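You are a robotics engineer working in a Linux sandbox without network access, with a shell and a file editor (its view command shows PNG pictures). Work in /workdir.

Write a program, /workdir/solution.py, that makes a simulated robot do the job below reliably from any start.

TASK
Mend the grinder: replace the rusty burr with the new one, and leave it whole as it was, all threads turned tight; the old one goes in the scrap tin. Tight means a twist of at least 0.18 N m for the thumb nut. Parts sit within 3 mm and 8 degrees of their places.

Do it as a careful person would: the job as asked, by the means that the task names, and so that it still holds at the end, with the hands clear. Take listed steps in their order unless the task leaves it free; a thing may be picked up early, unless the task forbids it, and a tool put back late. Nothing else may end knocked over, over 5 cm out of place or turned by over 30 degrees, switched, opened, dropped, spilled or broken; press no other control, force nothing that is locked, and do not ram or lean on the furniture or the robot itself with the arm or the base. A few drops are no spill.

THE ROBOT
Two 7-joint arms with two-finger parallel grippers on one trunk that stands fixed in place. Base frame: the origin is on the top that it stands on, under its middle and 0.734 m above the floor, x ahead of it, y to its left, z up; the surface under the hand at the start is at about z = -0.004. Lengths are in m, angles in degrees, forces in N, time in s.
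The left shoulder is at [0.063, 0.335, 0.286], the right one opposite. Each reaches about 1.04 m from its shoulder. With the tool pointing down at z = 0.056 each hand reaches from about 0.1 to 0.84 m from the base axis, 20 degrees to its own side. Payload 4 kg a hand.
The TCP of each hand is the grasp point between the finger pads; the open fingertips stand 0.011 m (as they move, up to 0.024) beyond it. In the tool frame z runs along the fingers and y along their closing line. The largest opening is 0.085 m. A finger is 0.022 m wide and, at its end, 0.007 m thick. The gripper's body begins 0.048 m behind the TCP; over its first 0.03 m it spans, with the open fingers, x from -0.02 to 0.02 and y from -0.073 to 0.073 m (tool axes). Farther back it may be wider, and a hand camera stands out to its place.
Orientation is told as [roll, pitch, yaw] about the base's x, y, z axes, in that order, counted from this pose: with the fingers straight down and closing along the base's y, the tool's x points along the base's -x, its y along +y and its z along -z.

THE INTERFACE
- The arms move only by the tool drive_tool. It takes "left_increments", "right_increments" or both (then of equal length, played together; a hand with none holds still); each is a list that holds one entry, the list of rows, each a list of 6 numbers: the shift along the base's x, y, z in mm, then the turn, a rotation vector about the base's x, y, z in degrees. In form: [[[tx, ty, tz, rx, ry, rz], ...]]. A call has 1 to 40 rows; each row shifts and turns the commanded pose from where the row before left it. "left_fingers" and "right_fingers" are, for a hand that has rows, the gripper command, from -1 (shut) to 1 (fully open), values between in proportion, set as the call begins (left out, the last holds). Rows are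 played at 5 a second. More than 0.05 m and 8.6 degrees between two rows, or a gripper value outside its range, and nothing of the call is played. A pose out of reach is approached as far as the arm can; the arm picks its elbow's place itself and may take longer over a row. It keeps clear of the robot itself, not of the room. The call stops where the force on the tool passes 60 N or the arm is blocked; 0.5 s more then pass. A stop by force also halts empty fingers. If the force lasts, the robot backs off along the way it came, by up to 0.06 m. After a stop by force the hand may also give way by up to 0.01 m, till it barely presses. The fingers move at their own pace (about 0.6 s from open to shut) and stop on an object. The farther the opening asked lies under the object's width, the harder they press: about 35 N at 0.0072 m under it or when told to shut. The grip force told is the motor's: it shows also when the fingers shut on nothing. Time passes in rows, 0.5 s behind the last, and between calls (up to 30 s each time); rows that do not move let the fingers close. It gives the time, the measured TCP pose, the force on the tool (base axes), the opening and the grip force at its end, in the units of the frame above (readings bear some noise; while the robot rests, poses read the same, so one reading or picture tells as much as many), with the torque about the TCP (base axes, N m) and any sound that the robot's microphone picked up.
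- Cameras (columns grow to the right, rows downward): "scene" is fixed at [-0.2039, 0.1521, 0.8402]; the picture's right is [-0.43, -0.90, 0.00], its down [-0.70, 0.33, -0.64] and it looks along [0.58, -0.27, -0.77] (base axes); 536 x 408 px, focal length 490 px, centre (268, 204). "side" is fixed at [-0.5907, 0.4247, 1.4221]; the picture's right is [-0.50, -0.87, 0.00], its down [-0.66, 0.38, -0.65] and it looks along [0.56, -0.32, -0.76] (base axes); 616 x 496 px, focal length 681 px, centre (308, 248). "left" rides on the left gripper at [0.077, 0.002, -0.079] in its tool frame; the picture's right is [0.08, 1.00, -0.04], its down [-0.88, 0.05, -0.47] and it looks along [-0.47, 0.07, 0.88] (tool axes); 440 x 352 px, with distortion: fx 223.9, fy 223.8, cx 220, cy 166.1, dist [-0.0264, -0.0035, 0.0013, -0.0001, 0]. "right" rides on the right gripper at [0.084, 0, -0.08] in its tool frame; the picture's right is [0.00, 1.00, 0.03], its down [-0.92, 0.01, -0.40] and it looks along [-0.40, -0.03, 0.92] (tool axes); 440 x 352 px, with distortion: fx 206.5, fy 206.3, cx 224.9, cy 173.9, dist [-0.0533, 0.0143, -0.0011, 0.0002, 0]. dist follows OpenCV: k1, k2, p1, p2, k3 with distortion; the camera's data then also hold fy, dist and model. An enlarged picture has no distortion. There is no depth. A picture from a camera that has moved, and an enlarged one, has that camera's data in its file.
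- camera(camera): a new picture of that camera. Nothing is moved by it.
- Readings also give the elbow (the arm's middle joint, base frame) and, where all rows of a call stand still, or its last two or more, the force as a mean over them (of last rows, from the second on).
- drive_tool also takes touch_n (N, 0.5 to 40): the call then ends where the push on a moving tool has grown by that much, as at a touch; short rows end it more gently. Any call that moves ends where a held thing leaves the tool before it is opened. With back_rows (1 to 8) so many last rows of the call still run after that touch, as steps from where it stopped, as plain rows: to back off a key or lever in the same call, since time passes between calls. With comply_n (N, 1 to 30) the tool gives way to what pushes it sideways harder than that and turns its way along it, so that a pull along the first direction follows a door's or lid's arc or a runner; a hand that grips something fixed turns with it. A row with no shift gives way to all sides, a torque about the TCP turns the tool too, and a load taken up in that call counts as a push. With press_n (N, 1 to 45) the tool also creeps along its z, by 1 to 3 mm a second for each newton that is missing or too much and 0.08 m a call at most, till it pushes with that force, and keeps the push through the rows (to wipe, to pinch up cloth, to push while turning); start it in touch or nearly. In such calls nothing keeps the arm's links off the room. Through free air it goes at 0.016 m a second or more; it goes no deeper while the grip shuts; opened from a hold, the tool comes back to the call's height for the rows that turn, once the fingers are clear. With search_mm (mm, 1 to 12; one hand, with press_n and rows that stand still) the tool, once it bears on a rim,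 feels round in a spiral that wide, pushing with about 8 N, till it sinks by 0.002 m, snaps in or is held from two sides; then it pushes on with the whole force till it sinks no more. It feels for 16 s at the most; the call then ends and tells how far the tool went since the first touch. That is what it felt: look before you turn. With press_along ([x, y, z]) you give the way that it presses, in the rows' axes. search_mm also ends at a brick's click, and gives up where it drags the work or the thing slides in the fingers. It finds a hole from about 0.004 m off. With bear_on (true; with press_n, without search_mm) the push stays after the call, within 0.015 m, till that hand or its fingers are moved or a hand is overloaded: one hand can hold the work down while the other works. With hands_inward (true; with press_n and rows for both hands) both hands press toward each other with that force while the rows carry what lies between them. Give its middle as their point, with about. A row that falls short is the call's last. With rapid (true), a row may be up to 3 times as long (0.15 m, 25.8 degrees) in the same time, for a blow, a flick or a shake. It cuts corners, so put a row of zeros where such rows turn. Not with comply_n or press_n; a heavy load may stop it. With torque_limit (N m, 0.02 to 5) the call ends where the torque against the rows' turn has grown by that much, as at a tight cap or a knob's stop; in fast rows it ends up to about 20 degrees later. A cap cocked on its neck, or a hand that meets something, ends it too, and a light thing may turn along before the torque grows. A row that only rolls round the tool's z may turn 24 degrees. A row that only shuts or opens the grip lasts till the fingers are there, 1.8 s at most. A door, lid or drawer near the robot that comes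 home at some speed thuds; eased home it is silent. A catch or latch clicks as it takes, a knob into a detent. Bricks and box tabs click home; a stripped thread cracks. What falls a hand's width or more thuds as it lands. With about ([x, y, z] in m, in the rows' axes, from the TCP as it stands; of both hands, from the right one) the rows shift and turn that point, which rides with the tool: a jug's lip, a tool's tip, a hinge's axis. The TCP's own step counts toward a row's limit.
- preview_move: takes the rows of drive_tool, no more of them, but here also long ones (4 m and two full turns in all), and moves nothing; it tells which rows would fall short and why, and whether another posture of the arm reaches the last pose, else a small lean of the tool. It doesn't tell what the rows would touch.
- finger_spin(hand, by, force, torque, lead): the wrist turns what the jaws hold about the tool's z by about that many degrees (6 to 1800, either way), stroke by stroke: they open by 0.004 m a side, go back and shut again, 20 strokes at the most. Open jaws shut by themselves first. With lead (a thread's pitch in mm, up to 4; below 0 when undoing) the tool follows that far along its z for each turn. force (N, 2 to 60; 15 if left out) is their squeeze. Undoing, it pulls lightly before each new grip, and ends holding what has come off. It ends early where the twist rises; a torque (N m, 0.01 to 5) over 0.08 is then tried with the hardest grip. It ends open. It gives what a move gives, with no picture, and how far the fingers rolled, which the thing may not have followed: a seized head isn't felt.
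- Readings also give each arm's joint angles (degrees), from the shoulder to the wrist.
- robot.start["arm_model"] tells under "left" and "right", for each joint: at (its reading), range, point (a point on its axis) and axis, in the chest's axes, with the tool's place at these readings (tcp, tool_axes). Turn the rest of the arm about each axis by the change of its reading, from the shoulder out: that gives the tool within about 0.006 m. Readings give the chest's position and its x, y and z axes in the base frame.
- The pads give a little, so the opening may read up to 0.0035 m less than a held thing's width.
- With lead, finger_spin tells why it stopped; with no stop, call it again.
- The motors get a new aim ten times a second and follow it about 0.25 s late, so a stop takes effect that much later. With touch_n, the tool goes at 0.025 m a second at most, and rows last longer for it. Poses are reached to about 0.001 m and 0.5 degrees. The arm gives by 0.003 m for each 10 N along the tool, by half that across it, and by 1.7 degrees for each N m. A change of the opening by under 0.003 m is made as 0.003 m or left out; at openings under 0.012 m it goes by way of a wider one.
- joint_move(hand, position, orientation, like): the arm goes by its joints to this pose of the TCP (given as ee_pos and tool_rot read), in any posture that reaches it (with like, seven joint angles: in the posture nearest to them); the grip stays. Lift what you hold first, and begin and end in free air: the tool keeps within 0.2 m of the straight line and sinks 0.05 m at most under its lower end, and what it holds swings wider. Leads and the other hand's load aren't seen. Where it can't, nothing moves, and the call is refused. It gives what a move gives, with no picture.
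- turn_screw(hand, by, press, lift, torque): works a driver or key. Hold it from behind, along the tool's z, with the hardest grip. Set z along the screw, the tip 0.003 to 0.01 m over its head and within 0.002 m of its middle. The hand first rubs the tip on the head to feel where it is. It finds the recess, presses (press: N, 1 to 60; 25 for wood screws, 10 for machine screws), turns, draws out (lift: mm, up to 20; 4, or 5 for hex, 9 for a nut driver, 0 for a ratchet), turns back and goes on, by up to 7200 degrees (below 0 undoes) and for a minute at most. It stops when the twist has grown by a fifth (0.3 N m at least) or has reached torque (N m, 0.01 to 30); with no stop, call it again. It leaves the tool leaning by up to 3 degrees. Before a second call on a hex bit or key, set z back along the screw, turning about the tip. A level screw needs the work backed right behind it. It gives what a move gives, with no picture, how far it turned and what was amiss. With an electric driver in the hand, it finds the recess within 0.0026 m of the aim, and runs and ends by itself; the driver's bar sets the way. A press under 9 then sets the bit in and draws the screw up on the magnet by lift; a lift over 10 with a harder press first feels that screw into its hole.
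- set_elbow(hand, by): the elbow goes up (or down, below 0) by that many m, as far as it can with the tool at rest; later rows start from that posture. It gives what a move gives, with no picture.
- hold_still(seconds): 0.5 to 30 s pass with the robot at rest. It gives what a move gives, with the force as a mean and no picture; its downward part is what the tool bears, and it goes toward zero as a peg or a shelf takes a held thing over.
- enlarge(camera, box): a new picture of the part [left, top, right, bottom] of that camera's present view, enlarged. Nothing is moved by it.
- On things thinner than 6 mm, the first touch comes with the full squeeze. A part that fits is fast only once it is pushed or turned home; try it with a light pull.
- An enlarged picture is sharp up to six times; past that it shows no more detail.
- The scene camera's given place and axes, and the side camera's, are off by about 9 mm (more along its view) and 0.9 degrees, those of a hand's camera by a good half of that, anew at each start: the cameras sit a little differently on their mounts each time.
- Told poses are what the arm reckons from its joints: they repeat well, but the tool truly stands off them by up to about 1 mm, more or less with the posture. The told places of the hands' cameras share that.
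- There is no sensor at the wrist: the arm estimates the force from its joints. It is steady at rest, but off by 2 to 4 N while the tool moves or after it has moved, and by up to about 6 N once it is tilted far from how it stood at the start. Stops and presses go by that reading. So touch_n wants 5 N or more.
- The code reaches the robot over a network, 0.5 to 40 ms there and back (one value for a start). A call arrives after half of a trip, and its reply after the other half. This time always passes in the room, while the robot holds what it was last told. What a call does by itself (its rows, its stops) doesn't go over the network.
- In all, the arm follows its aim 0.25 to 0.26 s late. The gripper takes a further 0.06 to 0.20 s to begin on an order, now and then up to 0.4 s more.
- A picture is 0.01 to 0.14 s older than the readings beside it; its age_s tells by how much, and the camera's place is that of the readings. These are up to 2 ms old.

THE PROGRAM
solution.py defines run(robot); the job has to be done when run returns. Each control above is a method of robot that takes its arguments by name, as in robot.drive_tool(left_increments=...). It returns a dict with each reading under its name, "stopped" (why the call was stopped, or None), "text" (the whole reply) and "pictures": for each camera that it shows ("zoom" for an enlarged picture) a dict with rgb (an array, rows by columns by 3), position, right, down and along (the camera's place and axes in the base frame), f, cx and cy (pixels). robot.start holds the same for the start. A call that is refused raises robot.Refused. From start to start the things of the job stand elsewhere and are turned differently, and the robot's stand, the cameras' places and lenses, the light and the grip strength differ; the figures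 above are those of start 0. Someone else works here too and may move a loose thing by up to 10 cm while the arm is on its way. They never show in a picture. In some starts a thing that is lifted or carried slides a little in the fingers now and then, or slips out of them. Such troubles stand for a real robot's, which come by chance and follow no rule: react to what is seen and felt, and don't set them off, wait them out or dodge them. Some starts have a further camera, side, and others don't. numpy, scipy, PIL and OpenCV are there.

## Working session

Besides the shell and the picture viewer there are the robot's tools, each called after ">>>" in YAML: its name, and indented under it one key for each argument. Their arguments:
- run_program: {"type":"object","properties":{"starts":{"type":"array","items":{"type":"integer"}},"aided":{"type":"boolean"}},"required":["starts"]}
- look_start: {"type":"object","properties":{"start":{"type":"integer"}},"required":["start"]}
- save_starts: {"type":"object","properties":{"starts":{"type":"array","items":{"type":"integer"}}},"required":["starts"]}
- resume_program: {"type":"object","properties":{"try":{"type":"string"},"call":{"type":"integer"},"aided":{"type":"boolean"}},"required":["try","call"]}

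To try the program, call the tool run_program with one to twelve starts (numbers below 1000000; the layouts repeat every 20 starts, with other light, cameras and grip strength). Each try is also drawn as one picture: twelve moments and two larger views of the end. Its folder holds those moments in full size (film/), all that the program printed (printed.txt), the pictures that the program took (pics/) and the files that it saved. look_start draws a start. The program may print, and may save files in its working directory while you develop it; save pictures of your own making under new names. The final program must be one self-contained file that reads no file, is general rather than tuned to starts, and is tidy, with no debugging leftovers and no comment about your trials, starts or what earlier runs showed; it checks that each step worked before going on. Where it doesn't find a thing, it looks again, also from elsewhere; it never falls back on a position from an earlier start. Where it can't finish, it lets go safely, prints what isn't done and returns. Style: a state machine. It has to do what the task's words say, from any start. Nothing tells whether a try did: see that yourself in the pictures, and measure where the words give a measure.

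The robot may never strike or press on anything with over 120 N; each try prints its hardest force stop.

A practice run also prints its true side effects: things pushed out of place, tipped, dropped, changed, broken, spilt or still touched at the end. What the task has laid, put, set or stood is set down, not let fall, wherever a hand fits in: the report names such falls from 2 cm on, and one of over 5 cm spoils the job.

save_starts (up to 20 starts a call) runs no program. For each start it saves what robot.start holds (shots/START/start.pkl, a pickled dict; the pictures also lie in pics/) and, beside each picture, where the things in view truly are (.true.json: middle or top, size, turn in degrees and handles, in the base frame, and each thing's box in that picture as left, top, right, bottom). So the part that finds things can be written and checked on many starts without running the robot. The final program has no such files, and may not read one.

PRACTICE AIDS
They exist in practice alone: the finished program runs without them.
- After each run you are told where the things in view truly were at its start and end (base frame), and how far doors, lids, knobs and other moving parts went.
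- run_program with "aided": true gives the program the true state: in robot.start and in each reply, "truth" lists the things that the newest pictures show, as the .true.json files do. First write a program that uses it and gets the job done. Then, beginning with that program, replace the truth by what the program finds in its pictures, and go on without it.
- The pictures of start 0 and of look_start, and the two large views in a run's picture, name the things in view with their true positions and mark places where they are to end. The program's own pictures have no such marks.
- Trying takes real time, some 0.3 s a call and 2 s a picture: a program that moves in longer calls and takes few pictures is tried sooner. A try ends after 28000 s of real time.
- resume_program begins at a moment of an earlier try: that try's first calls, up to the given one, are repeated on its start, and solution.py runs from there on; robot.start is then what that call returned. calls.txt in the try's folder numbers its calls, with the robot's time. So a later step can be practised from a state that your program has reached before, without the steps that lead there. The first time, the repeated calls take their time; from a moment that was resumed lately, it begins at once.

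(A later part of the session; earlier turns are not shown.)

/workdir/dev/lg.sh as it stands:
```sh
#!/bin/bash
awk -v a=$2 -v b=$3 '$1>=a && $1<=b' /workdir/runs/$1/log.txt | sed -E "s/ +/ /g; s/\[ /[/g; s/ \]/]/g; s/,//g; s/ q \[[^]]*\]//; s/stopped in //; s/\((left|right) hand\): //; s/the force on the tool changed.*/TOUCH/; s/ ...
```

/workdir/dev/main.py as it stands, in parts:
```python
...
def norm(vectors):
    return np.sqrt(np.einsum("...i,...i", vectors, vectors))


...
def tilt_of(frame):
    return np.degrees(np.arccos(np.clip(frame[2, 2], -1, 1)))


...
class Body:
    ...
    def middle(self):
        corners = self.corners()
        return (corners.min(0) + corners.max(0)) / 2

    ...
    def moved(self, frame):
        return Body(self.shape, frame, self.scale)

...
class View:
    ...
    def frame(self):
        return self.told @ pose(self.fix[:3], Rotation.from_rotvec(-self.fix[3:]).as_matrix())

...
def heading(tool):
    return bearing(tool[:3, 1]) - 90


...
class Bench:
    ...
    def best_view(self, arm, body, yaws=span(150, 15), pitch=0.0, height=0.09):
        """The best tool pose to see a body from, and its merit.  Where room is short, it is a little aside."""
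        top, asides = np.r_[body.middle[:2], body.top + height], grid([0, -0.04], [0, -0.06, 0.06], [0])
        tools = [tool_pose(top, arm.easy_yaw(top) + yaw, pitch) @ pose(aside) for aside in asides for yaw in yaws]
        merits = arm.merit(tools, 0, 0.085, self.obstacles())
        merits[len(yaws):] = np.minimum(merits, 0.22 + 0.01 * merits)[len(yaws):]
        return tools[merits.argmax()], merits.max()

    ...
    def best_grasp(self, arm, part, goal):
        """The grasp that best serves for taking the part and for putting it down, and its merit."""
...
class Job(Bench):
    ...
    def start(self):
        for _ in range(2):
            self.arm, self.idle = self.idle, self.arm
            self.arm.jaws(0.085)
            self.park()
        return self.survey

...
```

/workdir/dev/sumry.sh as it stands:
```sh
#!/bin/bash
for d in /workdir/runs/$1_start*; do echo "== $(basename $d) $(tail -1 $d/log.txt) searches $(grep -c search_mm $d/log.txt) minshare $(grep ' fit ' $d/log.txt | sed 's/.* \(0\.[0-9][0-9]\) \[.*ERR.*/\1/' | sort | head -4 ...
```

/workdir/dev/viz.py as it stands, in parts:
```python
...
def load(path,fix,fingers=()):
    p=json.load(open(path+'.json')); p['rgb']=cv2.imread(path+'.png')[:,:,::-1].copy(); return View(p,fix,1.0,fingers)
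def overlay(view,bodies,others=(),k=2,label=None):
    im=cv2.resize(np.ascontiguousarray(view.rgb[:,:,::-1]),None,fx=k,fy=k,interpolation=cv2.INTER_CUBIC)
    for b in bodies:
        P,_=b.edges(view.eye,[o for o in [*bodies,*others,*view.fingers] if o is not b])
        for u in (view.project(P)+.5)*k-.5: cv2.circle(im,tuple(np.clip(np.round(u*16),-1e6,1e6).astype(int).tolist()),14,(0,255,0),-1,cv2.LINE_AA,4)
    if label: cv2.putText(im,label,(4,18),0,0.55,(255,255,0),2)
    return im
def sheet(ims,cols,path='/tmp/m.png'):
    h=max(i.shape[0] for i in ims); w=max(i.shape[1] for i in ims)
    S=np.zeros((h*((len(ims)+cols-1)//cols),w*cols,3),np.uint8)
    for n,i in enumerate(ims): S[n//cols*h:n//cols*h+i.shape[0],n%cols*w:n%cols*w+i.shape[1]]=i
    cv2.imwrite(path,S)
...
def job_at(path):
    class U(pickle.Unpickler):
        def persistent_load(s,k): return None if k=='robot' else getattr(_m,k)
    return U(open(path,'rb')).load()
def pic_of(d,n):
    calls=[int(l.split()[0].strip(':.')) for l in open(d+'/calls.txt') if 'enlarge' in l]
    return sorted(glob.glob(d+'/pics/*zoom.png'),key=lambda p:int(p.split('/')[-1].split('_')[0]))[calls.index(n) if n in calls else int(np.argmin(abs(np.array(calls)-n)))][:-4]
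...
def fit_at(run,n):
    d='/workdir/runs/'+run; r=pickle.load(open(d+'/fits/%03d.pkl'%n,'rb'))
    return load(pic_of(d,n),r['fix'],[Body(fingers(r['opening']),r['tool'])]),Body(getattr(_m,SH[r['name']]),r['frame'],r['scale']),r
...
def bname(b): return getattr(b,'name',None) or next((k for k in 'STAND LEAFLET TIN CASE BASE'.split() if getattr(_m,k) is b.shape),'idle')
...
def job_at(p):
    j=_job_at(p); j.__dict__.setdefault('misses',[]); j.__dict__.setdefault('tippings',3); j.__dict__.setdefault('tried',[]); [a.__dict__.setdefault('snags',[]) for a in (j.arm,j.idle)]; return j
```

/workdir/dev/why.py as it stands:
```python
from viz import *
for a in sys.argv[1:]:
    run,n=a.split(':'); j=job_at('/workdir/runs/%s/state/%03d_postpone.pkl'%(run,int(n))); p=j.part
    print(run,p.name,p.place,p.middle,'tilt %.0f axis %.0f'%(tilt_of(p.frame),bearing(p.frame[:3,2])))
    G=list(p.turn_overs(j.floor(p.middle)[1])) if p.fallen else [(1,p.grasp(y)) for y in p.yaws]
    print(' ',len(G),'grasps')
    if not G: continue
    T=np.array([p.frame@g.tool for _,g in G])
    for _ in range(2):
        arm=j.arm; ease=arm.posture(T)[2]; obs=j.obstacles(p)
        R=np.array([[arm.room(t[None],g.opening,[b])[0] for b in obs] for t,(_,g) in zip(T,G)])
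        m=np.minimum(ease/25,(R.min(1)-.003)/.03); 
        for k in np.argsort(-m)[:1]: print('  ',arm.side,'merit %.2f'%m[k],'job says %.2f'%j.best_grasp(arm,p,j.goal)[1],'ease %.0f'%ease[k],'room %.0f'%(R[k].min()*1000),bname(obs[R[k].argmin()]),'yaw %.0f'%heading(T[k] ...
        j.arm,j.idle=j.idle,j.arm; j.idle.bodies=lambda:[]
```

```bash
cd /workdir/dev; python - <<'E'
import json
print([t['name'] for t in json.load(open('/workdir/shots/2/pics/000_scene.true.json'))['things']])
from viz import *
d='/workdir/runs/034_start115'
j=job_at(d+'/state/229_search.pkl')
print(j.arm.side,[ (bname(b),b.at) for b in j.known])
last=None
for f in sorted(glob.glob(d+'/fits/*.pkl'),key=lambda f:int(f.split('/')[-1][:-4].split('_')[0])):
    if '_' in f.split('/')[-1]: continue
    t=pickle.load(open(f,'rb'))['truth']['rusty burr']
    if (t['centre'],t['n'])!=last and t['n']>215: print(f[-9:],t['centre'],t['yaw'],t['tilt'],t['n'])
    last=(t['centre'],t['n'])
E
bash lg.sh 034_start115 219 256 170 | grep -v 'fit recog' | head -60
```

```text
['grinder base', 'burr', 'brass hopper', 'grinder crank', 'thumb nut', 'rusty burr', 'scrap', 'grinder leaflet']
left [('STAND', array([0., 0., 0.])), ('LEAFLET', array([ 0.38,  0.08, -0.01])), ('TIN', array([ 0.16, -0.2 , -0.01])), ('BASE', array([ 0.23, -0.02, -0.  ])), ('CASE', array([ 0.23, -0.02, -0.  ])), ('thumb nut', array([ 0.09,  0.14, -0.01])), ('crank', array([ 0.27,  0.14, -0.  ])), ('hopper', array([ 0.29,  0.22, -0.  ])), ('rusty burr', array([0.25, 0.55, 0.35])), ('new burr', array([ 0.19,  0.22, -0.  ]))]
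s/220.pkl [0.229, -0.021, 0.211] -91.0 0 220
s/233.pkl [0.065, 0.405, 0.008] -111.0 107 233
s/234.pkl [0.065, 0.405, 0.008] -111.0 107 234
s/235.pkl [0.065, 0.405, 0.008] -111.0 107 235
s/315.pkl [0.065, 0.405, 0.008] -111.0 107 315
s/324.pkl [0.065, 0.405, 0.008] -111.0 107 324
s/333.pkl [0.065, 0.405, 0.008] -111.0 107 333
s/338.pkl [0.065, 0.405, 0.008] -111.0 107 338
s/351.pkl [0.065, 0.405, 0.008] -111.0 107 351
s/352.pkl [0.065, 0.405, 0.008] -111.0 107 352
s/369.pkl [0.065, 0.405, 0.008] -111.0 107 369
s/372.pkl [0.065, 0.405, 0.008] -111.0 107 372
s/378.pkl [0.065, 0.405, 0.008] -111.0 107 378
s/383.pkl [0.065, 0.405, 0.008] -111.0 107 383
s/401.pkl [0.065, 0.405, 0.008] -111.0 107 401
s/406.pkl [0.065, 0.405, 0.008] -111.0 107 406
s/407.pkl [0.065, 0.405, 0.008] -111.0 107 407
s/408.pkl [0.065, 0.405, 0.008] -111.0 107 408
s/409.pkl [0.065, 0.405, 0.008] -111.0 107 409
s/412.pkl [0.065, 0.405, 0.008] -111.0 107 412
s/417.pkl [0.065, 0.405, 0.008] -111.0 107 417
s/428.pkl [0.065, 0.405, 0.008] -111.0 107 428
s/429.pkl [0.065, 0.405, 0.008] -111.0 107 429
s/430.pkl [0.065, 0.405, 0.008] -111.0 107 430
s/446.pkl [0.065, 0.405, 0.008] -111.0 107 446
s/454.pkl [0.065, 0.405, 0.008] -111.0 107 454
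s/460.pkl [0.065, 0.405, 0.008] -111.0 107 460
s/480.pkl [0.065, 0.405, 0.008] -111.0 107 480
s/481.pkl [0.065, 0.405, 0.008] -111.0 107 481
s/537.pkl [0.065, 0.405, 0.008] -111.0 107 537
s/542.pkl [0.065, 0.405, 0.008] -111.0 107 542
s/557.pkl [0.065, 0.405, 0.008] -111.0 107 557
s/562.pkl [0.065, 0.405, 0.008] -111.0 107 562
s/581.pkl [0.065, 0.405, 0.008] -111.0 107 581
s/585.pkl [0.065, 0.405, 0.008] -111.0 107 585
s/586.pkl [0.065, 0.405, 0.008] -111.0 107 586
s/587.pkl [0.065, 0.405, 0.008] -111.0 107 587
s/591.pkl [0.065, 0.405, 0.008] -111.0 107 591
s/592.pkl [0.065, 0.405, 0.008] -111.0 107 592
s/593.pkl [0.065, 0.405, 0.008] -111.0 107 593
s/594.pkl [0.065, 0.405, 0.008] -111.0 107 594
s/598.pkl [0.065, 0.405, 0.008] -111.0 107 598
s/599.pkl [0.065, 0.405, 0.008] -111.0 107 599
s/600.pkl [0.065, 0.405, 0.008] -111.0 107 600
s/608.pkl [0.065, 0.405, 0.008] -111.0 107 608
s/609.pkl [0.065, 0.405, 0.008] -111.0 107 609
s/610.pkl [0.065, 0.405, 0.008] -111.0 107 610
s/617.pkl [0.065, 0.405, 0.008] -111.0 107 617
s/618.pkl [0.065, 0.405, 0.008] -111.0 107 618
s/619.pkl [0.065, 0.405, 0.008] -111.0 107 619
s/620.pkl [0.065, 0.405, 0.008] -111.0 107 620
s/621.pkl [0.065, 0.405, 0.008] -111.0 107 621
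s/622.pkl [0.065, 0.405, 0.008] -111.0 107 622
s/631.pkl [0.065, 0.405, 0.008] -111.0 107 631
s/632.pkl [0.065, 0.405, 0.008] -111.0 107 632
s/636.pkl [0.065, 0.405, 0.008] -111.0 107 636
s/637.pkl [0.065, 0.405, 0.008] -111.0 107 637
s/641.pkl [0.065, 0.405, 0.008] -111.0 107 641
s/642.pkl [0.065, 0.405, 0.008] -111.0 107 642
s/643.pkl [0.065, 0.405, 0.008] -111.0 107 643
s/644.pkl [0.065, 0.405, 0.008] -111.0 107 644
s/645.pkl [0.065, 0.405, 0.008] -111.0 107 645
s/646.pkl [0.065, 0.405, 0.008] -111.0 107 646
s/661.pkl [0.065, 0.405, 0.008] -111.0 107 661
s/666.pkl [0.065, 0.405, 0.008] -111.0 107 666
s/667.pkl [0.065, 0.405, 0.008] -111.0 107 667
s/668.pkl [0.065, 0.405, 0.008] -111.0 107 668
s/669.pkl [0.065, 0.405, 0.008] -111.0 107 669
s/670.pkl [0.065, 0.405, 0.008] -111.0 107 670
s/677.pkl [0.065, 0.405, 0.008] -111.0 107 677
s/678.pkl [0.065, 0.405, 0.008] -111.0 107 678
s/679.pkl [0.065, 0.405, 0.008] -111.0 107 679
s/680.pkl [0.065, 0.405, 0.008] -111.0 107 680
s/681.pkl [0.065, 0.405, 0.008] -111.0 107 681
s/682.pkl [0.065, 0.405, 0.008] -111.0 107 682
s/683.pkl [0.065, 0.405, 0.008] -111.0 107 683
s/702.pkl [0.065, 0.405, 0.008] -111.0 107 702
s/706.pkl [0.065, 0.405, 0.008] -111.0 107 706
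s/707.pkl [0.065, 0.405, 0.008] -111.0 107 707
s/708.pkl [0.065, 0.405, 0.008] -111.0 107 708
s/714.pkl [0.065, 0.405, 0.008] -111.0 107 714
s/715.pkl [0.065, 0.405, 0.008] -111.0 107 715
s/716.pkl [0.065, 0.405, 0.008] -111.0 107 716
s/733.pkl [0.065, 0.405, 0.008] -111.0 107 733
s/738.pkl [0.065, 0.405, 0.008] -111.0 107 738
s/753.pkl [0.065, 0.405, 0.008] -111.0 107 753
s/758.pkl [0.065, 0.405, 0.008] -111.0 107 758
s/777.pkl [0.065, 0.405, 0.008] -111.0 107 777
s/781.pkl [0.065, 0.405, 0.008] -111.0 107 781
s/782.pkl [0.065, 0.405, 0.008] -111.0 107 782
s/783.pkl [0.065, 0.405, 0.008] -111.0 107 783
s/787.pkl [0.065, 0.405, 0.008] -111.0 107 787
s/788.pkl [0.065, 0.405, 0.008] -111.0 107 788
s/789.pkl [0.065, 0.405, 0.008] -111.0 107 789
s/790.pkl [0.065, 0.405, 0.008] -111.0 107 790
s/794.pkl [0.065, 0.405, 0.008] -111.0 107 794
s/795.pkl [0.065, 0.405, 0.008] -111.0 107 795
s/796.pkl [0.065, 0.405, 0.008] -111.0 107 796
s/797.pkl [0.065, 0.405, 0.008] -111.0 107 797
s/805.pkl [0.065, 0.405, 0.008] -111.0 107 805
s/806.pkl [0.065, 0.405, 0.008] -111.0 107 806
s/813.pkl [0.065, 0.405, 0.008] -111.0 107 813
s/814.pkl [0.065, 0.405, 0.008] -111.0 107 814
s/815.pkl [0.065, 0.405, 0.008] -111.0 107 815
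s/816.pkl [0.065, 0.405, 0.008] -111.0 107 816
s/817.pkl [0.065, 0.405, 0.008] -111.0 107 817
s/818.pkl [0.065, 0.405, 0.008] -111.0 107 818
s/827.pkl [0.065, 0.405, 0.008] -111.0 107 827
s/831.pkl [0.065, 0.405, 0.008] -111.0 107 831
s/832.pkl [0.065, 0.405, 0.008] -111.0 107 832
s/833.pkl [0.065, 0.405, 0.008] -111.0 107 833
s/834.pkl [0.065, 0.405, 0.008] -111.0 107 834
s/835.pkl [0.065, 0.405, 0.008] -111.0 107 835
s/839.pkl [0.065, 0.405, 0.008] -111.0 107 839
s/840.pkl [0.065, 0.405, 0.008] -111.0 107 840
s/841.pkl [0.065, 0.405, 0.008] -111.0 107 841
s/842.pkl [0.065, 0.405, 0.008] -111.0 107 842
s/843.pkl [0.065, 0.405, 0.008] -111.0 107 843
s/844.pkl [0.065, 0.405, 0.008] -111.0 107 844
s/859.pkl [0.065, 0.405, 0.008] -111.0 107 859
s/860.pkl [0.065, 0.405, 0.008] -111.0 107 860
s/865.pkl [0.065, 0.405, 0.008] -111.0 107 865
s/866.pkl [0.065, 0.405, 0.008] -111.0 107 866
s/867.pkl [0.065, 0.405, 0.008] -111.0 107 867
s/868.pkl [0.065, 0.405, 0.008] -111.0 107 868
s/869.pkl [0.065, 0.405, 0.008] -111.0 107 869
s/875.pkl [0.065, 0.405, 0.008] -111.0 107 875
s/881.pkl [0.065, 0.405, 0.008] -111.0 107 881
s/882.pkl [0.065, 0.405, 0.008] -111.0 107 882
s/883.pkl [0.065, 0.405, 0.008] -111.0 107 883
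s/884.pkl [0.065, 0.405, 0.008] -111.0 107 884
s/885.pkl [0.065, 0.405, 0.008] -111.0 107 885
s/886.pkl [0.065, 0.405, 0.008] -111.0 107 886
s/887.pkl [0.065, 0.405, 0.008] -111.0 107 887
s/896.pkl [0.065, 0.405, 0.008] -111.0 107 896
s/897.pkl [0.065, 0.405, 0.008] -111.0 107 897
s/898.pkl [0.065, 0.405, 0.008] -111.0 107 898
s/899.pkl [0.065, 0.405, 0.008] -111.0 107 899
s/903.pkl [0.065, 0.405, 0.008] -111.0 107 903
s/904.pkl [0.065, 0.405, 0.008] -111.0 107 904
s/905.pkl [0.065, 0.405, 0.008] -111.0 107 905
s/906.pkl [0.065, 0.405, 0.008] -111.0 107 906
s/910.pkl [0.065, 0.405, 0.008] -111.0 107 910
s/911.pkl [0.065, 0.405, 0.008] -111.0 107 911
s/912.pkl [0.065, 0.405, 0.008] -111.0 107 912
s/913.pkl [0.065, 0.405, 0.008] -111.0 107 913
s/919.pkl [0.065, 0.405, 0.008] -111.0 107 919
s/924.pkl [0.065, 0.405, 0.008] -111.0 107 924
s/938.pkl [0.065, 0.405, 0.008] -111.0 107 938
s/939.pkl [0.065, 0.405, 0.008] -111.0 107 939
s/943.pkl [0.065, 0.405, 0.008] -111.0 107 943
s/950.pkl [0.065, 0.405, 0.008] -111.0 107 950
s/960.pkl [0.065, 0.405, 0.008] -111.0 107 960
s/965.pkl [0.065, 0.405, 0.008] -111.0 107 965
s/985.pkl [0.065, 0.405, 0.008] -111.0 107 985
s/989.pkl [0.065, 0.405, 0.008] -111.0 107 989
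s/990.pkl [0.065, 0.405, 0.008] -111.0 107 990
s/991.pkl [0.065, 0.405, 0.008] -111.0 107 991
s/995.pkl [0.065, 0.405, 0.008] -111.0 107 995
s/996.pkl [0.065, 0.405, 0.008] -111.0 107 996
s/997.pkl [0.065, 0.405, 0.008] -111.0 107 997
s/998.pkl [0.065, 0.405, 0.008] -111.0 107 998
/1002.pkl [0.065, 0.405, 0.008] -111.0 107 1002
/1003.pkl [0.065, 0.405, 0.008] -111.0 107 1003
/1004.pkl [0.065, 0.405, 0.008] -111.0 107 1004
/1005.pkl [0.065, 0.405, 0.008] -111.0 107 1005
/1013.pkl [0.065, 0.405, 0.008] -111.0 107 1013
/1014.pkl [0.065, 0.405, 0.008] -111.0 107 1014
/1021.pkl [0.065, 0.405, 0.008] -111.0 107 1021
/1022.pkl [0.065, 0.405, 0.008] -111.0 107 1022
/1023.pkl [0.065, 0.405, 0.008] -111.0 107 1023
/1024.pkl [0.065, 0.405, 0.008] -111.0 107 1024
/1025.pkl [0.065, 0.405, 0.008] -111.0 107 1025
/1026.pkl [0.065, 0.405, 0.008] -111.0 107 1026
/1027.pkl [0.065, 0.405, 0.008] -111.0 107 1027
/1036.pkl [0.065, 0.405, 0.008] -111.0 107 1036
/1040.pkl [0.065, 0.405, 0.008] -111.0 107 1040
/1041.pkl [0.065, 0.405, 0.008] -111.0 107 1041
/1042.pkl [0.065, 0.405, 0.008] -111.0 107 1042
/1043.pkl [0.065, 0.405, 0.008] -111.0 107 1043
/1044.pkl [0.065, 0.405, 0.008] -111.0 107 1044
/1045.pkl [0.065, 0.405, 0.008] -111.0 107 1045
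/1049.pkl [0.065, 0.405, 0.008] -111.0 107 1049
/1050.pkl [0.065, 0.405, 0.008] -111.0 107 1050
/1051.pkl [0.065, 0.405, 0.008] -111.0 107 1051
/1052.pkl [0.065, 0.405, 0.008] -111.0 107 1052
/1053.pkl [0.065, 0.405, 0.008] -111.0 107 1053
/1054.pkl [0.065, 0.405, 0.008] -111.0 107 1054
/1055.pkl [0.065, 0.405, 0.008] -111.0 107 1055
/1070.pkl [0.065, 0.405, 0.008] -111.0 107 1070
/1071.pkl [0.065, 0.405, 0.008] -111.0 107 1071
/1072.pkl [0.065, 0.405, 0.008] -111.0 107 1072
/1073.pkl [0.065, 0.405, 0.008] -111.0 107 1073
/1078.pkl [0.065, 0.405, 0.008] -111.0 107 1078
/1079.pkl [0.065, 0.405, 0.008] -111.0 107 1079
/1080.pkl [0.065, 0.405, 0.008] -111.0 107 1080
/1081.pkl [0.065, 0.405, 0.008] -111.0 107 1081
/1082.pkl [0.065, 0.405, 0.008] -111.0 107 1082
/1083.pkl [0.065, 0.405, 0.008] -111.0 107 1083
/1090.pkl [0.065, 0.405, 0.008] -111.0 107 1090
/1091.pkl [0.065, 0.405, 0.008] -111.0 107 1091
/1092.pkl [0.065, 0.405, 0.008] -111.0 107 1092
/1093.pkl [0.065, 0.405, 0.008] -111.0 107 1093
/1094.pkl [0.065, 0.405, 0.008] -111.0 107 1094
/1095.pkl [0.065, 0.405, 0.008] -111.0 107 1095
/1096.pkl [0.065, 0.405, 0.008] -111.0 107 1096
/1105.pkl [0.065, 0.405, 0.008] -111.0 107 1105
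/1106.pkl [0.065, 0.405, 0.008] -111.0 107 1106
/1107.pkl [0.065, 0.405, 0.008] -111.0 107 1107
/1111.pkl [0.065, 0.405, 0.008] -111.0 107 1111
/1112.pkl [0.065, 0.405, 0.008] -111.0 107 1112
/1113.pkl [0.065, 0.405, 0.008] -111.0 107 1113
/1114.pkl [0.065, 0.405, 0.008] -111.0 107 1114
/1115.pkl [0.065, 0.405, 0.008] -111.0 107 1115
/1119.pkl [0.065, 0.405, 0.008] -111.0 107 1119
/1120.pkl [0.065, 0.405, 0.008] -111.0 107 1120
/1121.pkl [0.065, 0.405, 0.008] -111.0 107 1121
/1122.pkl [0.065, 0.405, 0.008] -111.0 107 1122
/1123.pkl [0.065, 0.405, 0.008] -111.0 107 1123
/1126.pkl [0.065, 0.405, 0.008] -111.0 107 1126
/1131.pkl [0.065, 0.405, 0.008] -111.0 107 1131
/1139.pkl [0.065, 0.405, 0.008] -111.0 107 1139
/1140.pkl [0.065, 0.405, 0.008] -111.0 107 1140
/1143.pkl [0.065, 0.405, 0.008] -111.0 107 1143
/1147.pkl [0.065, 0.405, 0.008] -111.0 107 1147
/1148.pkl [0.065, 0.405, 0.008] -111.0 107 1148
/1149.pkl [0.065, 0.405, 0.008] -111.0 107 1149
/1150.pkl [0.065, 0.405, 0.008] -111.0 107 1150
/1154.pkl [0.065, 0.405, 0.008] -111.0 107 1154
/1155.pkl [0.065, 0.405, 0.008] -111.0 107 1155
/1156.pkl [0.065, 0.405, 0.008] -111.0 107 1156
/1157.pkl [0.065, 0.405, 0.008] -111.0 107 1157
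/1175.pkl [0.065, 0.405, 0.008] -111.0 107 1175
/1179.pkl [0.065, 0.405, 0.008] -111.0 107 1179
/1180.pkl [0.065, 0.405, 0.008] -111.0 107 1180
/1181.pkl [0.065, 0.405, 0.008] -111.0 107 1181
/1185.pkl [0.065, 0.405, 0.008] -111.0 107 1185
/1190.pkl [0.065, 0.405, 0.008] -111.0 107 1190
/1191.pkl [0.065, 0.405, 0.008] -111.0 107 1191
/1192.pkl [0.065, 0.405, 0.008] -111.0 107 1192
/1199.pkl [0.065, 0.405, 0.008] -111.0 107 1199
/1200.pkl [0.065, 0.405, 0.008] -111.0 107 1200
/1201.pkl [0.065, 0.405, 0.008] -111.0 107 1201
/1202.pkl [0.065, 0.405, 0.008] -111.0 107 1202
/1203.pkl [0.065, 0.405, 0.008] -111.0 107 1203
/1204.pkl [0.065, 0.405, 0.008] -111.0 107 1204
/1216.pkl [0.065, 0.405, 0.008] -111.0 107 1216
/1217.pkl [0.065, 0.405, 0.008] -111.0 107 1217
/1218.pkl [0.065, 0.405, 0.008] -111.0 107 1218
/1219.pkl [0.065, 0.405, 0.008] -111.0 107 1219
/1220.pkl [0.065, 0.405, 0.008] -111.0 107 1220
/1221.pkl [0.065, 0.405, 0.008] -111.0 107 1221
/1233.pkl [0.065, 0.405, 0.008] -111.0 107 1233
/1234.pkl [0.065, 0.405, 0.008] -111.0 107 1234
/1235.pkl [0.065, 0.405, 0.008] -111.0 107 1235
/1236.pkl [0.065, 0.405, 0.008] -111.0 107 1236
/1237.pkl [0.065, 0.405, 0.008] -111.0 107 1237
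/1238.pkl [0.065, 0.405, 0.008] -111.0 107 1238
/1253.pkl [0.065, 0.405, 0.008] -111.0 107 1253
/1254.pkl [0.065, 0.405, 0.008] -111.0 107 1254
/1255.pkl [0.065, 0.405, 0.008] -111.0 107 1255
/1256.pkl [0.065, 0.405, 0.008] -111.0 107 1256
/1257.pkl [0.065, 0.405, 0.008] -111.0 107 1257
/1262.pkl [0.065, 0.405, 0.008] -111.0 107 1262
/1263.pkl [0.065, 0.405, 0.008] -111.0 107 1263
/1264.pkl [0.065, 0.405, 0.008] -111.0 107 1264
/1265.pkl [0.065, 0.405, 0.008] -111.0 107 1265
/1266.pkl [0.065, 0.405, 0.008] -111.0 107 1266
/1267.pkl [0.065, 0.405, 0.008] -111.0 107 1267
/1273.pkl [0.065, 0.405, 0.008] -111.0 107 1273
/1279.pkl [0.065, 0.405, 0.008] -111.0 107 1279
/1280.pkl [0.065, 0.405, 0.008] -111.0 107 1280
/1281.pkl [0.065, 0.405, 0.008] -111.0 107 1281
/1282.pkl [0.065, 0.405, 0.008] -111.0 107 1282
/1283.pkl [0.065, 0.405, 0.008] -111.0 107 1283
/1302.pkl [0.065, 0.405, 0.008] -111.0 107 1302
/1306.pkl [0.065, 0.405, 0.008] -111.0 107 1306
/1307.pkl [0.065, 0.405, 0.008] -111.0 107 1307
/1308.pkl [0.065, 0.405, 0.008] -111.0 107 1308
/1309.pkl [0.065, 0.405, 0.008] -111.0 107 1309
/1310.pkl [0.065, 0.405, 0.008] -111.0 107 1310
/1316.pkl [0.065, 0.405, 0.008] -111.0 107 1316
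/1317.pkl [0.065, 0.405, 0.008] -111.0 107 1317
/1318.pkl [0.065, 0.405, 0.008] -111.0 107 1318
/1319.pkl [0.065, 0.405, 0.008] -111.0 107 1319
/1331.pkl [0.065, 0.405, 0.008] -111.0 107 1331
/1332.pkl [0.065, 0.405, 0.008] -111.0 107 1332
/1333.pkl [0.065, 0.405, 0.008] -111.0 107 1333
/1337.pkl [0.065, 0.405, 0.008] -111.0 107 1337
/1338.pkl [0.065, 0.405, 0.008] -111.0 107 1338
/1339.pkl [0.065, 0.405, 0.008] -111.0 107 1339
/1340.pkl [0.065, 0.405, 0.008] -111.0 107 1340
/1344.pkl [0.065, 0.405, 0.008] -111.0 107 1344
/1345.pkl [0.065, 0.405, 0.008] -111.0 107 1345
/1346.pkl [0.065, 0.405, 0.008] -111.0 107 1346
/1350.pkl [0.065, 0.405, 0.008] -111.0 107 1350
/1355.pkl [0.065, 0.405, 0.008] -111.0 107 1355
/1356.pkl [0.065, 0.405, 0.008] -111.0 107 1356
/1357.pkl [0.065, 0.405, 0.008] -111.0 107 1357
/1364.pkl [0.065, 0.405, 0.008] -111.0 107 1364
/1365.pkl [0.065, 0.405, 0.008] -111.0 107 1365
/1366.pkl [0.065, 0.405, 0.008] -111.0 107 1366
/1367.pkl [0.065, 0.405, 0.008] -111.0 107 1367
/1368.pkl [0.065, 0.405, 0.008] -111.0 107 1368
/1377.pkl [0.065, 0.405, 0.008] -111.0 107 1377
/1378.pkl [0.065, 0.405, 0.008] -111.0 107 1378
/1382.pkl [0.065, 0.405, 0.008] -111.0 107 1382
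/1383.pkl [0.065, 0.405, 0.008] -111.0 107 1383
/1384.pkl [0.065, 0.405, 0.008] -111.0 107 1384
/1385.pkl [0.065, 0.405, 0.008] -111.0 107 1385
/1386.pkl [0.065, 0.405, 0.008] -111.0 107 1386
/1387.pkl [0.065, 0.405, 0.008] -111.0 107 1387
/1391.pkl [0.065, 0.405, 0.008] -111.0 107 1391
/1392.pkl [0.065, 0.405, 0.008] -111.0 107 1392
/1393.pkl [0.065, 0.405, 0.008] -111.0 107 1393
/1394.pkl [0.065, 0.405, 0.008] -111.0 107 1394
/1395.pkl [0.065, 0.405, 0.008] -111.0 107 1395
/1396.pkl [0.065, 0.405, 0.008] -111.0 107 1396
/1411.pkl [0.065, 0.405, 0.008] -111.0 107 1411
/1412.pkl [0.065, 0.405, 0.008] -111.0 107 1412
/1413.pkl [0.065, 0.405, 0.008] -111.0 107 1413
/1414.pkl [0.065, 0.405, 0.008] -111.0 107 1414
/1415.pkl [0.065, 0.405, 0.008] -111.0 107 1415
/1420.pkl [0.065, 0.405, 0.008] -111.0 107 1420
/1421.pkl [0.065, 0.405, 0.008] -111.0 107 1421
/1422.pkl [0.065, 0.405, 0.008] -111.0 107 1422
/1423.pkl [0.065, 0.405, 0.008] -111.0 107 1423
/1424.pkl [0.065, 0.405, 0.008] -111.0 107 1424
/1425.pkl [0.065, 0.405, 0.008] -111.0 107 1425
/1432.pkl [0.065, 0.405, 0.008] -111.0 107 1432
/1433.pkl [0.065, 0.405, 0.008] -111.0 107 1433
/1434.pkl [0.065, 0.405, 0.008] -111.0 107 1434
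/1435.pkl [0.065, 0.405, 0.008] -111.0 107 1435
/1436.pkl [0.065, 0.405, 0.008] -111.0 107 1436
/1437.pkl [0.065, 0.405, 0.008] -111.0 107 1437
/1438.pkl [0.065, 0.405, 0.008] -111.0 107 1438
/1447.pkl [0.065, 0.405, 0.008] -111.0 107 1447
/1448.pkl [0.065, 0.405, 0.008] -111.0 107 1448
/1449.pkl [0.065, 0.405, 0.008] -111.0 107 1449
/1450.pkl [0.065, 0.405, 0.008] -111.0 107 1450
/1454.pkl [0.065, 0.405, 0.008] -111.0 107 1454
/1455.pkl [0.065, 0.405, 0.008] -111.0 107 1455
/1456.pkl [0.065, 0.405, 0.008] -111.0 107 1456
/1457.pkl [0.065, 0.405, 0.008] -111.0 107 1457
/1458.pkl [0.065, 0.405, 0.008] -111.0 107 1458
/1459.pkl [0.065, 0.405, 0.008] -111.0 107 1459
/1463.pkl [0.065, 0.405, 0.008] -111.0 107 1463
/1464.pkl [0.065, 0.405, 0.008] -111.0 107 1464
/1465.pkl [0.065, 0.405, 0.008] -111.0 107 1465
/1466.pkl [0.065, 0.405, 0.008] -111.0 107 1466
/1467.pkl [0.065, 0.405, 0.008] -111.0 107 1467
/1474.pkl [0.065, 0.405, 0.008] -111.0 107 1474
/1475.pkl [0.065, 0.405, 0.008] -111.0 107 1475
/1476.pkl [0.065, 0.405, 0.008] -111.0 107 1476
/1477.pkl [0.065, 0.405, 0.008] -111.0 107 1477
/1478.pkl [0.065, 0.405, 0.008] -111.0 107 1478
/1479.pkl [0.065, 0.405, 0.008] -111.0 107 1479
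/1483.pkl [0.065, 0.405, 0.008] -111.0 107 1483
/1484.pkl [0.065, 0.405, 0.008] -111.0 107 1484
/1485.pkl [0.065, 0.405, 0.008] -111.0 107 1485
/1489.pkl [0.065, 0.405, 0.008] -111.0 107 1489
/1490.pkl [0.065, 0.405, 0.008] -111.0 107 1490
/1491.pkl [0.065, 0.405, 0.008] -111.0 107 1491
/1492.pkl [0.065, 0.405, 0.008] -111.0 107 1492
/1493.pkl [0.065, 0.405, 0.008] -111.0 107 1493
/1494.pkl [0.065, 0.405, 0.008] -111.0 107 1494
/1495.pkl [0.065, 0.405, 0.008] -111.0 107 1495
/1512.pkl [0.065, 0.405, 0.008] -111.0 107 1512
/1516.pkl [0.065, 0.405, 0.008] -111.0 107 1516
/1521.pkl [0.065, 0.405, 0.008] -111.0 107 1521
/1522.pkl [0.065, 0.405, 0.008] -111.0 107 1522
/1523.pkl [0.065, 0.405, 0.008] -111.0 107 1523
/1524.pkl [0.065, 0.405, 0.008] -111.0 107 1524
/1525.pkl [0.065, 0.405, 0.008] -111.0 107 1525
/1532.pkl [0.065, 0.405, 0.008] -111.0 107 1532
/1533.pkl [0.065, 0.405, 0.008] -111.0 107 1533
/1534.pkl [0.065, 0.405, 0.008] -111.0 107 1534
/1535.pkl [0.065, 0.405, 0.008] -111.0 107 1535
/1536.pkl [0.065, 0.405, 0.008] -111.0 107 1536
/1537.pkl [0.065, 0.405, 0.008] -111.0 107 1537
/1546.pkl [0.065, 0.405, 0.008] -111.0 107 1546
/1547.pkl [0.065, 0.405, 0.008] -111.0 107 1547
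/1548.pkl [0.065, 0.405, 0.008] -111.0 107 1548
/1549.pkl [0.065, 0.405, 0.008] -111.0 107 1549
/1553.pkl [0.065, 0.405, 0.008] -111.0 107 1553
/1554.pkl [0.065, 0.405, 0.008] -111.0 107 1554
/1555.pkl [0.065, 0.405, 0.008] -111.0 107 1555
/1556.pkl [0.065, 0.405, 0.008] -111.0 107 1556
/1557.pkl [0.065, 0.405, 0.008] -111.0 107 1557
/1561.pkl [0.065, 0.405, 0.008] -111.0 107 1561
/1562.pkl [0.065, 0.405, 0.008] -111.0 107 1562
/1563.pkl [0.065, 0.405, 0.008] -111.0 107 1563
/1564.pkl [0.065, 0.405, 0.008] -111.0 107 1564
/1565.pkl [0.065, 0.405, 0.008] -111.0 107 1565
/1566.pkl [0.065, 0.405, 0.008] -111.0 107 1566
/1581.pkl [0.065, 0.405, 0.008] -111.0 107 1581
/1582.pkl [0.065, 0.405, 0.008] -111.0 107 1582
/1583.pkl [0.065, 0.405, 0.008] -111.0 107 1583
/1584.pkl [0.065, 0.405, 0.008] -111.0 107 1584
/1585.pkl [0.065, 0.405, 0.008] -111.0 107 1585
/1590.pkl [0.065, 0.405, 0.008] -111.0 107 1590
/1591.pkl [0.065, 0.405, 0.008] -111.0 107 1591
/1592.pkl [0.065, 0.405, 0.008] -111.0 107 1592
/1593.pkl [0.065, 0.405, 0.008] -111.0 107 1593
/1594.pkl [0.065, 0.405, 0.008] -111.0 107 1594
/1601.pkl [0.065, 0.405, 0.008] -111.0 107 1601
/1602.pkl [0.065, 0.405, 0.008] -111.0 107 1602
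/1603.pkl [0.065, 0.405, 0.008] -111.0 107 1603
/1604.pkl [0.065, 0.405, 0.008] -111.0 107 1604
/1605.pkl [0.065, 0.405, 0.008] -111.0 107 1605
/1606.pkl [0.065, 0.405, 0.008] -111.0 107 1606
/1607.pkl [0.065, 0.405, 0.008] -111.0 107 1607
/1616.pkl [0.065, 0.405, 0.008] -111.0 107 1616
/1617.pkl [0.065, 0.405, 0.008] -111.0 107 1617
/1618.pkl [0.065, 0.405, 0.008] -111.0 107 1618
/1622.pkl [0.065, 0.405, 0.008] -111.0 107 1622
/1623.pkl [0.065, 0.405, 0.008] -111.0 107 1623
/1624.pkl [0.065, 0.405, 0.008] -111.0 107 1624
/1625.pkl [0.065, 0.405, 0.008] -111.0 107 1625
/1626.pkl [0.065, 0.405, 0.008] -111.0 107 1626
/1630.pkl [0.065, 0.405, 0.008] -111.0 107 1630
/1631.pkl [0.065, 0.405, 0.008] -111.0 107 1631
/1632.pkl [0.065, 0.405, 0.008] -111.0 107 1632
/1633.pkl [0.065, 0.405, 0.008] -111.0 107 1633
/1634.pkl [0.065, 0.405, 0.008] -111.0 107 1634
219 409  l 10 {touch_n: 10} [235. -15. 241.1] [-0.1 29.7 45.0] F [1.0 1.1 -2.3] Mz -0.07 w 16.4 35.9 
220 409 fit sight_in_hand burr 0.77 [229.2 -20.3 191.6] yaw 0.0 tilt 1.1 ERR [0.5 0.9 -0.6] yaw 91 tilt(true) 0
220 409 fit sight_in_hand burr 0.68 [229.4 -20.3 186.6] yaw -0.0 tilt 2.2 ERR [0.9 1.2 -5.7] yaw 91 tilt(true) 0
220 409 STATE set_down rusty burr left cpu 32
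221 413  l 15 [235.3 -14.6 429.5] [-0.1 30.0 45.0] F [0.6 0.7 -3.5] Mz 0.01 w 16.4 35.6 
222 413 REFUSED joint_move it found no way there; nothing moved
223 421  l 40 [243.5 579.1 429.7] [-0.3 1.9 -131.4] F [0.8 1.8 -1.7] Mz 0.04 w 16.4 36.1 
224 423  l 6 [199.8 599.7 429.4] [-0.2 0.0 -117.3] F [0.7 1.2 -2.9] Mz -0.06 w 16.4 35.1 
225 427 . joint l 0 [199.4 600. 430.1] [-0.1 -0.1 -117.2] F [-0.4 0.3 -2.8] Mz -0.09 w 16.4 35.4 
226 429  l 8 [264. 554.7 399.6] [-0.1 3.1 -145.5] F [0.0 2.9 -0.5] Mz 0.0 w 0.0 29.4 [heard: thud row 8 the held thing left the tool; the commanded pose is now the measur
226 429 HEARD [heard: thud row 8 the held thing left the tool; the commanded pose is now the measured one]
226 429 TROUBLE set_down Trouble(row 8 the held thing left the tool; the commanded pose is now the measured one) [(set_down 1706) (stand_off 1160) (_travel2 1981) (travel
226 429 STATE recover rusty burr left cpu 32
227 430  l 2 [263.8 554.9 399.6] [0.0 3.1 -145.4] F [0.2 2.8 -0.4] Mz 0.06 w 0.0 29.5 
228 431  l 1 {f: -0.25} [263.8 554.9 399.6] [0.0 3.1 -145.4] F [0.2 2.9 -0.4] Mz 0.08 w 31.9 0.1 
229 432  l 3 [263.8 554.9 399.6] [0.0 3.1 -145.4] F [0.0 2.9 -0.5] Mz 0.09 w 31.9 0.0 
229 432 STATE approach rusty burr left cpu 32
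229 432 STATE search rusty burr left cpu 32
230 436  l 15 [254.3 547.4 234.7] [-0.1 5.0 -71.9] F [-0.1 1.6 -1.8] Mz 0.06 w 31.9 0.0 
236 439 . set_e l 0 {by: 0.2} [253.4 547.1 234.9] [0.0 4.9 -71.9] F [0.0 1.5 -2.1] Mz -0.03 w 31.9 0.0 [left hand out of reach approached as far as the arm can: row 1]
237 441  l 7 [229.5 575. 332.3] [0.0 2.6 -94.6] F [-0.6 1.3 -2.7] Mz 0.04 w 31.9 0.0 
238 443  l 7 [200.3 599.7 430.] [-0.2 -0.1 -117.3] F [0.0 1.9 -1.7] Mz -0.08 w 31.9 0.1 
239 444  r 1 {f: 1.0} [200.1 -599.9 430.] [0.1 -0.3 117.6] F [0.3 1.3 -0.2] Mz 0.04 w 85.3 0.1 
240 447  r 8 [290.5 -583.9 422.8] [0.3 -0.5 143.1] F [-2.4 -0.9 -0.6] Mz 0.02 w 85.3 0.0 
241 449  r 8 [397.2 -524.7 414.7] [0.0 -0.4 173.9] F [-2.1 -1.2 0.5] Mz 0.11 w 85.3 0.1 
242 451  r 8 [486.4 -423.3 406.3] [0.0 -0.2 -154.9] F [-1.5 -0.5 -0.6] Mz 0.03 w 85.3 0.0 
243 453  r 8 [541.2 -285.3 398.3] [0.0 0.0 -124.1] F [-0.3 -1.8 -1.3] Mz 0.01 w 85.3 0.1 
244 455  r 8 [547.3 -122.9 389.6] [-0.1 -0.1 -93.6] F [-0.7 -1.2 -0.2] Mz 0.14 w 85.3 0.1 
245 457  r 8 [496.5 46.3 381.] [-0.1 -0.2 -62.6] F [0.1 -0.7 -0.2] Mz 0.11 w 85.3 0.1 
246 459  r 7 [400.3 164.9 375.2] [0.3 -0.2 -36.7] F [0.3 -0.2 -0.8] Mz 0.01 w 85.3 0.1 
247 461  r 7 [264.5 239.7 367.8] [-0.1 -0.2 -11.3] F [0.7 0.1 -0.2] Mz 0.01 w 85.3 0.0 
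248 463  r 7 [113.1 277.1 360.8] [0.2 0.1 14.6] F [-1.0 0.8 -0.1] Mz 0.08 w 85.3 0.0 
249 464  r 7 [113.6 280.2 354.8] [0.1 0.1 14.6] F [-0.3 -0.7 0.0] Mz 0.11 w 85.3 0.1 [right hand out of reach approached as far as the arm can: row 1 (row 1: the arm woul
249 464 TROUBLE search Trouble(the hand did not follow) [(search 1610) (find_loose 1391) (visit 1179) (reach 1139) (_travel2 1981) (travel 1134) (travel 877) (go 832)]
249 464 STATE recover rusty burr right cpu 34
250 465  r 2 [113.5 280. 355.3] [0.2 0.1 14.6] F [-0.3 -0.8 0.4] Mz 0.11 w 85.3 0.1 
251 465  r 1 {f: 1.0} [113.5 280.1 355.2] [0.2 0.1 14.6] F [-0.3 -1.0 0.2] Mz 0.12 w 85.3 0.0 
252 466  r 3 [113.5 280.1 355.2] [0.2 0.1 14.6] F [-0.4 -0.9 0.4] Mz 0.12 w 85.3 0.0 
252 466 STATE approach rusty burr right cpu 34
252 466 STATE search rusty burr right cpu 34
253 468  r 7 [212.1 235.6 365.8] [-0.1 3.9 -13.1] F [-1.6 0.3 -0.5] Mz -0.06 w 85.3 0.1 
254 470  r 7 [315.1 159.6 379.3] [0.0 9.0 -47.9] F [-0.2 0.0 -0.5] Mz 0.02 w 85.3 0.1 
255 472  r 7 [392.9 66.7 393.4] [0.1 14.1 -82.8] F [0.1 0.3 -1.9] Mz -0.04 w 85.3 0.2 
256 474  r 7 [444.4 -34.8 406.] [0.0 19.0 -117.3] F [-0.6 0.3 -1.4] Mz 0.02 w 85.3 0.0 
```

```bash
cd /workdir/dev; awk '$1>=204 && $1<=221' ../runs/034_start115/log.txt | grep ' \. ' | sed -E "s/ +/ /g; s/F \[.*q/q/" | cut -c1-130; echo; grep -c "joint" ../runs/034_*/log.txt | sed 's/.*034_//; s/\/log.txt//' | tr '\n' ' '; grep -c joint_move ../runs/033_*/calls.txt | sed 's/.*033_//; s/\/calls.txt//' | tr '\n' ' '; python - <<'E'
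import pickle
s=pickle.load(open('/workdir/shots/0/start.pkl','rb')); print(s['arm_model']['left']['range'])
E
for r in 034_start1001:243 034_start113:233; do n=${r#*:}; awk -v n=$n '$1>=n-4 && $1<=n' ../runs/${r%:*}/log.txt | grep -v ' fit ' | sed -E "s/ +/ /g; s/F \[.*q/q/" | cut -c1-330; done
```

```text
205 380 . drive l 6 [229.4 -19.7 328.2] [-0.2, 0.1, -154.2] q [-65 -38 -82 88 -38 95 -45] 
207 384 . drive l 1 {'left_fingers': -0.25} [229.3 -19.7 328.1] [-0.2, 0.1, -154.2] q [-65 -38 -82 88 -38 95 -45] 
208 387 . set_e l 0 {'by': 0.2} [229.6 -19.7 328.1] [-0.1, 0.1, -154.2] q [ -96 -12 -151 89 -6 79 -80] ['left hand out of reach, a
209 389 . drive l 7 [230.3 -19.1 307.1] [0.2, 5.0, 177.9] q [ -90 -11 -148 95 -2 72 -56] 
210 390 . drive l 7 [231. -17.8 280.3] [-0.1, 11.9, 142.9] q [ -88 -7 -149 106 1 56 -25] 
211 392 . drive l 7 [233.3 -16.7 254. ] [0.2, 18.2, 108.1] q [ -93 -4 -147 116 -11 43 24] 
212 395 . drive l 7 [234.1 -15.9 227.9] [0.0, 25.1, 73.0] q [-113 -9 -151 119 -37 49 92] 
213 396 . drive l 7 [234.2 -14.6 206.5] [-0.2, 30.1, 45.0] q [-119 -21 -148 112 -44 66 130] 
216 398 . drive l 3 [234.2 -14.6 206.7] [-0.2, 30.1, 45.0] q [-119 -21 -148 112 -44 66 130] 
217 402 . drive l 5 {'touch_n': 9} [234.7 -14.7 126. ] [-0.1, 29.7, 45.0] q [-122 -30 -151 118 -53 57 143] 
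218 403 . drive l 1 {'left_fingers': -1.0} [235. -14.8 126.1] [-0.1, 29.7, 45.0] q [-122 -30 -151 118 -53 57 143] 
219 409 . drive l 10 {'touch_n': 10} [235. -15. 241.1] [-0.1, 29.7, 45.0] q [-118 -17 -147 109 -40 70 124] 
221 413 . drive l 15 [235.3 -14.6 429.5] [-0.1, 30.0, 45.0] q [-116 -9 -146 82 -34 96 103] 

start1000:4 start1001:7 start1002:3 start1003:2 start110:2 start112:2 start113:5 start114:2 start115:6 start116:2 start118:2 start119:4 start1000:3 start1001:4 start1002:2 start1003:2 start1004:2 start1005:2 start1006:3 start1007:2 start1008:2 start1009:2 [[-175.0, 175.0], [-126.0, 126.0], [-175.0, 175.0], [2.0, 145.0], [-175.0, 175.0], [-117.0, 117.0], [-175.0, 175.0]]
239 458 . drive r 8 [ 406.5 -293.9 262.4] [0.1, 15.3, -126.1] q [ 98 -23 84 116 16 55 33] 
240 460 . drive r 8 [ 422.2 -169.5 219.2] [0.1, 19.2, -95.9] q [132 -35 97 113 25 51 40] 
241 462 . set_e r 0 {'by': 0.2} [ 422.5 -169.6 219.2] [0.1, 19.2, -95.9] q [149 -17 134 113 -7 48 75] ['right hand out of reach, approached as far as the arm can: row 1']
242 464 . drive r 8 [402.9 -24.4 175.4] [0.0, 23.3, -65.5] q [170 -36 128 102 6 48 76] 
243 466 . drive r 8 [368.1 65. 150.5] [-0.2, 25.9, -48.4] q [175 -69 91 93 50 69 47] ['right hand out of reach, approached as far as the arm can: row 4 (row 4: joint 1 at its end (1 is at the shoulder); short by 0.017 m and 3.0 degrees)']
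243 466 TROUBLE approach Trouble('the hand did not follow') [('approach', 1597), ('_travel2', 1981), ('travel', 1134), ('travel', 877), ('go', 832)]
243 466 STATE recover new burr right cpu 33
229 443 . set_e r 0 {'by': 0.2} [ 507.1 -285.5 313.3] [-0.1, 14.5, -123.8] q [164 -13 168 91 -10 68 63] ['right hand out of reach, approached as far as the arm can: row 1']
230 445 . drive r 8 [ 505.9 -136.2 281.6] [-0.1, 18.9, -93.1] q [158 -26 133 89 2 64 65] 
231 447 . drive r 8 [453.1 15.7 251.6] [0.0, 22.4, -62.0] q [175 -40 123 81 12 67 71] 
232 448 . set_e r 0 {'by': 0.2} [453.2 15.4 251.7] [0.0, 22.4, -62.0] q [175 -40 123 81 12 67 71] ['right hand out of reach, approached as far as the arm can: row 1']
233 450 . drive r 7 [432.7 54.4 243.1] [0.4, 23.6, -53.4] q [175 -63 87 78 46 81 50] ['right hand out of reach, approached as far as the arm can: row 2 (row 2: joint 1 at its end (1 is at the shoulder); short by 0.012 m and 2.0 degrees)']
233 450 TROUBLE approach Trouble('the hand did not follow') [('approach', 1597), ('_travel2', 1981), ('travel', 1134), ('travel', 877), ('go', 832)]
233 450 STATE recover new burr right cpu 38
```

```bash
cd /workdir/dev; cat why.py | head -40; cat > t60.py <<'E'
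from viz import *
d='/workdir/runs/034_start115'
j=job_at(d+'/state/229_search.pkl'); p=j.old
v,b,r=fit_at('034_start115',233)
best=None
for f in glob.glob(d+'/fits/23[345]*.pkl'):
    r=pickle.load(open(f,'rb')); b=p.moved(r['frame']); print(f[-10:],b.middle*1000,round(tilt_of(b.frame)))
    if norm(b.middle[:2]-[.065,.405])<.008 and abs(tilt_of(b.frame)-107)<8: best=b
p.frame=best.frame; p.place='table'
for arm in (j.arm,j.idle):
    for pitch,h in ((20,.04),(0,.05),(20,.1),(0,.15),(45,.03),(55,.03),(60,.02)):
        t,m=j.best_view(arm,p,pitch=pitch,height=h); print(arm.side,pitch,h,round(m,2),t[:3,3],round(heading(t)))
    g,m=j.best_grasp(arm,p,'tin'); t=p.frame@g.tool; print('grasp',m,g.rough,t[:3,3],t[:3,2],heading(t))
ims=[overlay(load(pic_of(d,n),j.arm.fix),[p],k=1,label=str(n)) for n in (231,232,233,234)]
sheet(ims,4)
E
python t60.py
```

```text
/233_2.pkl [ 74.09 416.64  13.36] 179
/235_2.pkl [447.38 638.41  13.94] 180
/234_1.pkl [370.15 633.99  12.32] 110
ts/234.pkl [368.   634.07  13.65] 1
/235_1.pkl [470.05 636.55  12.11] 109
/234_2.pkl [357.83 641.7   13.95] 179
/233_1.pkl [ 66.91 408.34  14.04] 107
ts/235.pkl [465.69 630.43  13.46] 2
ts/233.pkl [ 74.52 407.34  13.49] 1
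left 20 0.04 -0.17 [0.11 0.47 0.06] -245
left 0 0.05 -0.61 [0.07 0.48 0.08] -215
left 20 0.1 -0.01 [0.11 0.47 0.12] -245
left 0 0.15 -0.08 [0.07 0.48 0.18] -215
left 45 0.03 -0.04 [0.07 0.47 0.06] -185
left 55 0.03 -0.01 [0.07 0.47 0.06] -5
left 60 0.02 0.01 [0.07 0.47 0.05] -5
grasp 0.0 False [0.04 0.39 0.  ] [0.7  0.67 0.25] -256.9896187829998
right 20 0.04 -0.34 [0.11 0.45 0.07] -46
right 0 0.05 -0.6 [0.12 0.44 0.08] -241
right 20 0.1 -0.34 [0.11 0.45 0.13] -46
right 0 0.15 0.15 [0.12 0.36 0.18] 14
right 45 0.03 -0.54 [0.1  0.46 0.06] -31
right 55 0.03 -0.59 [0.1  0.46 0.06] -31
right 60 0.02 -0.57 [0.1  0.46 0.05] -31
grasp 0.0 False [0.04 0.39 0.  ] [0.7  0.67 0.25] -256.9896187829998cat: why.py: No such file or directory
```

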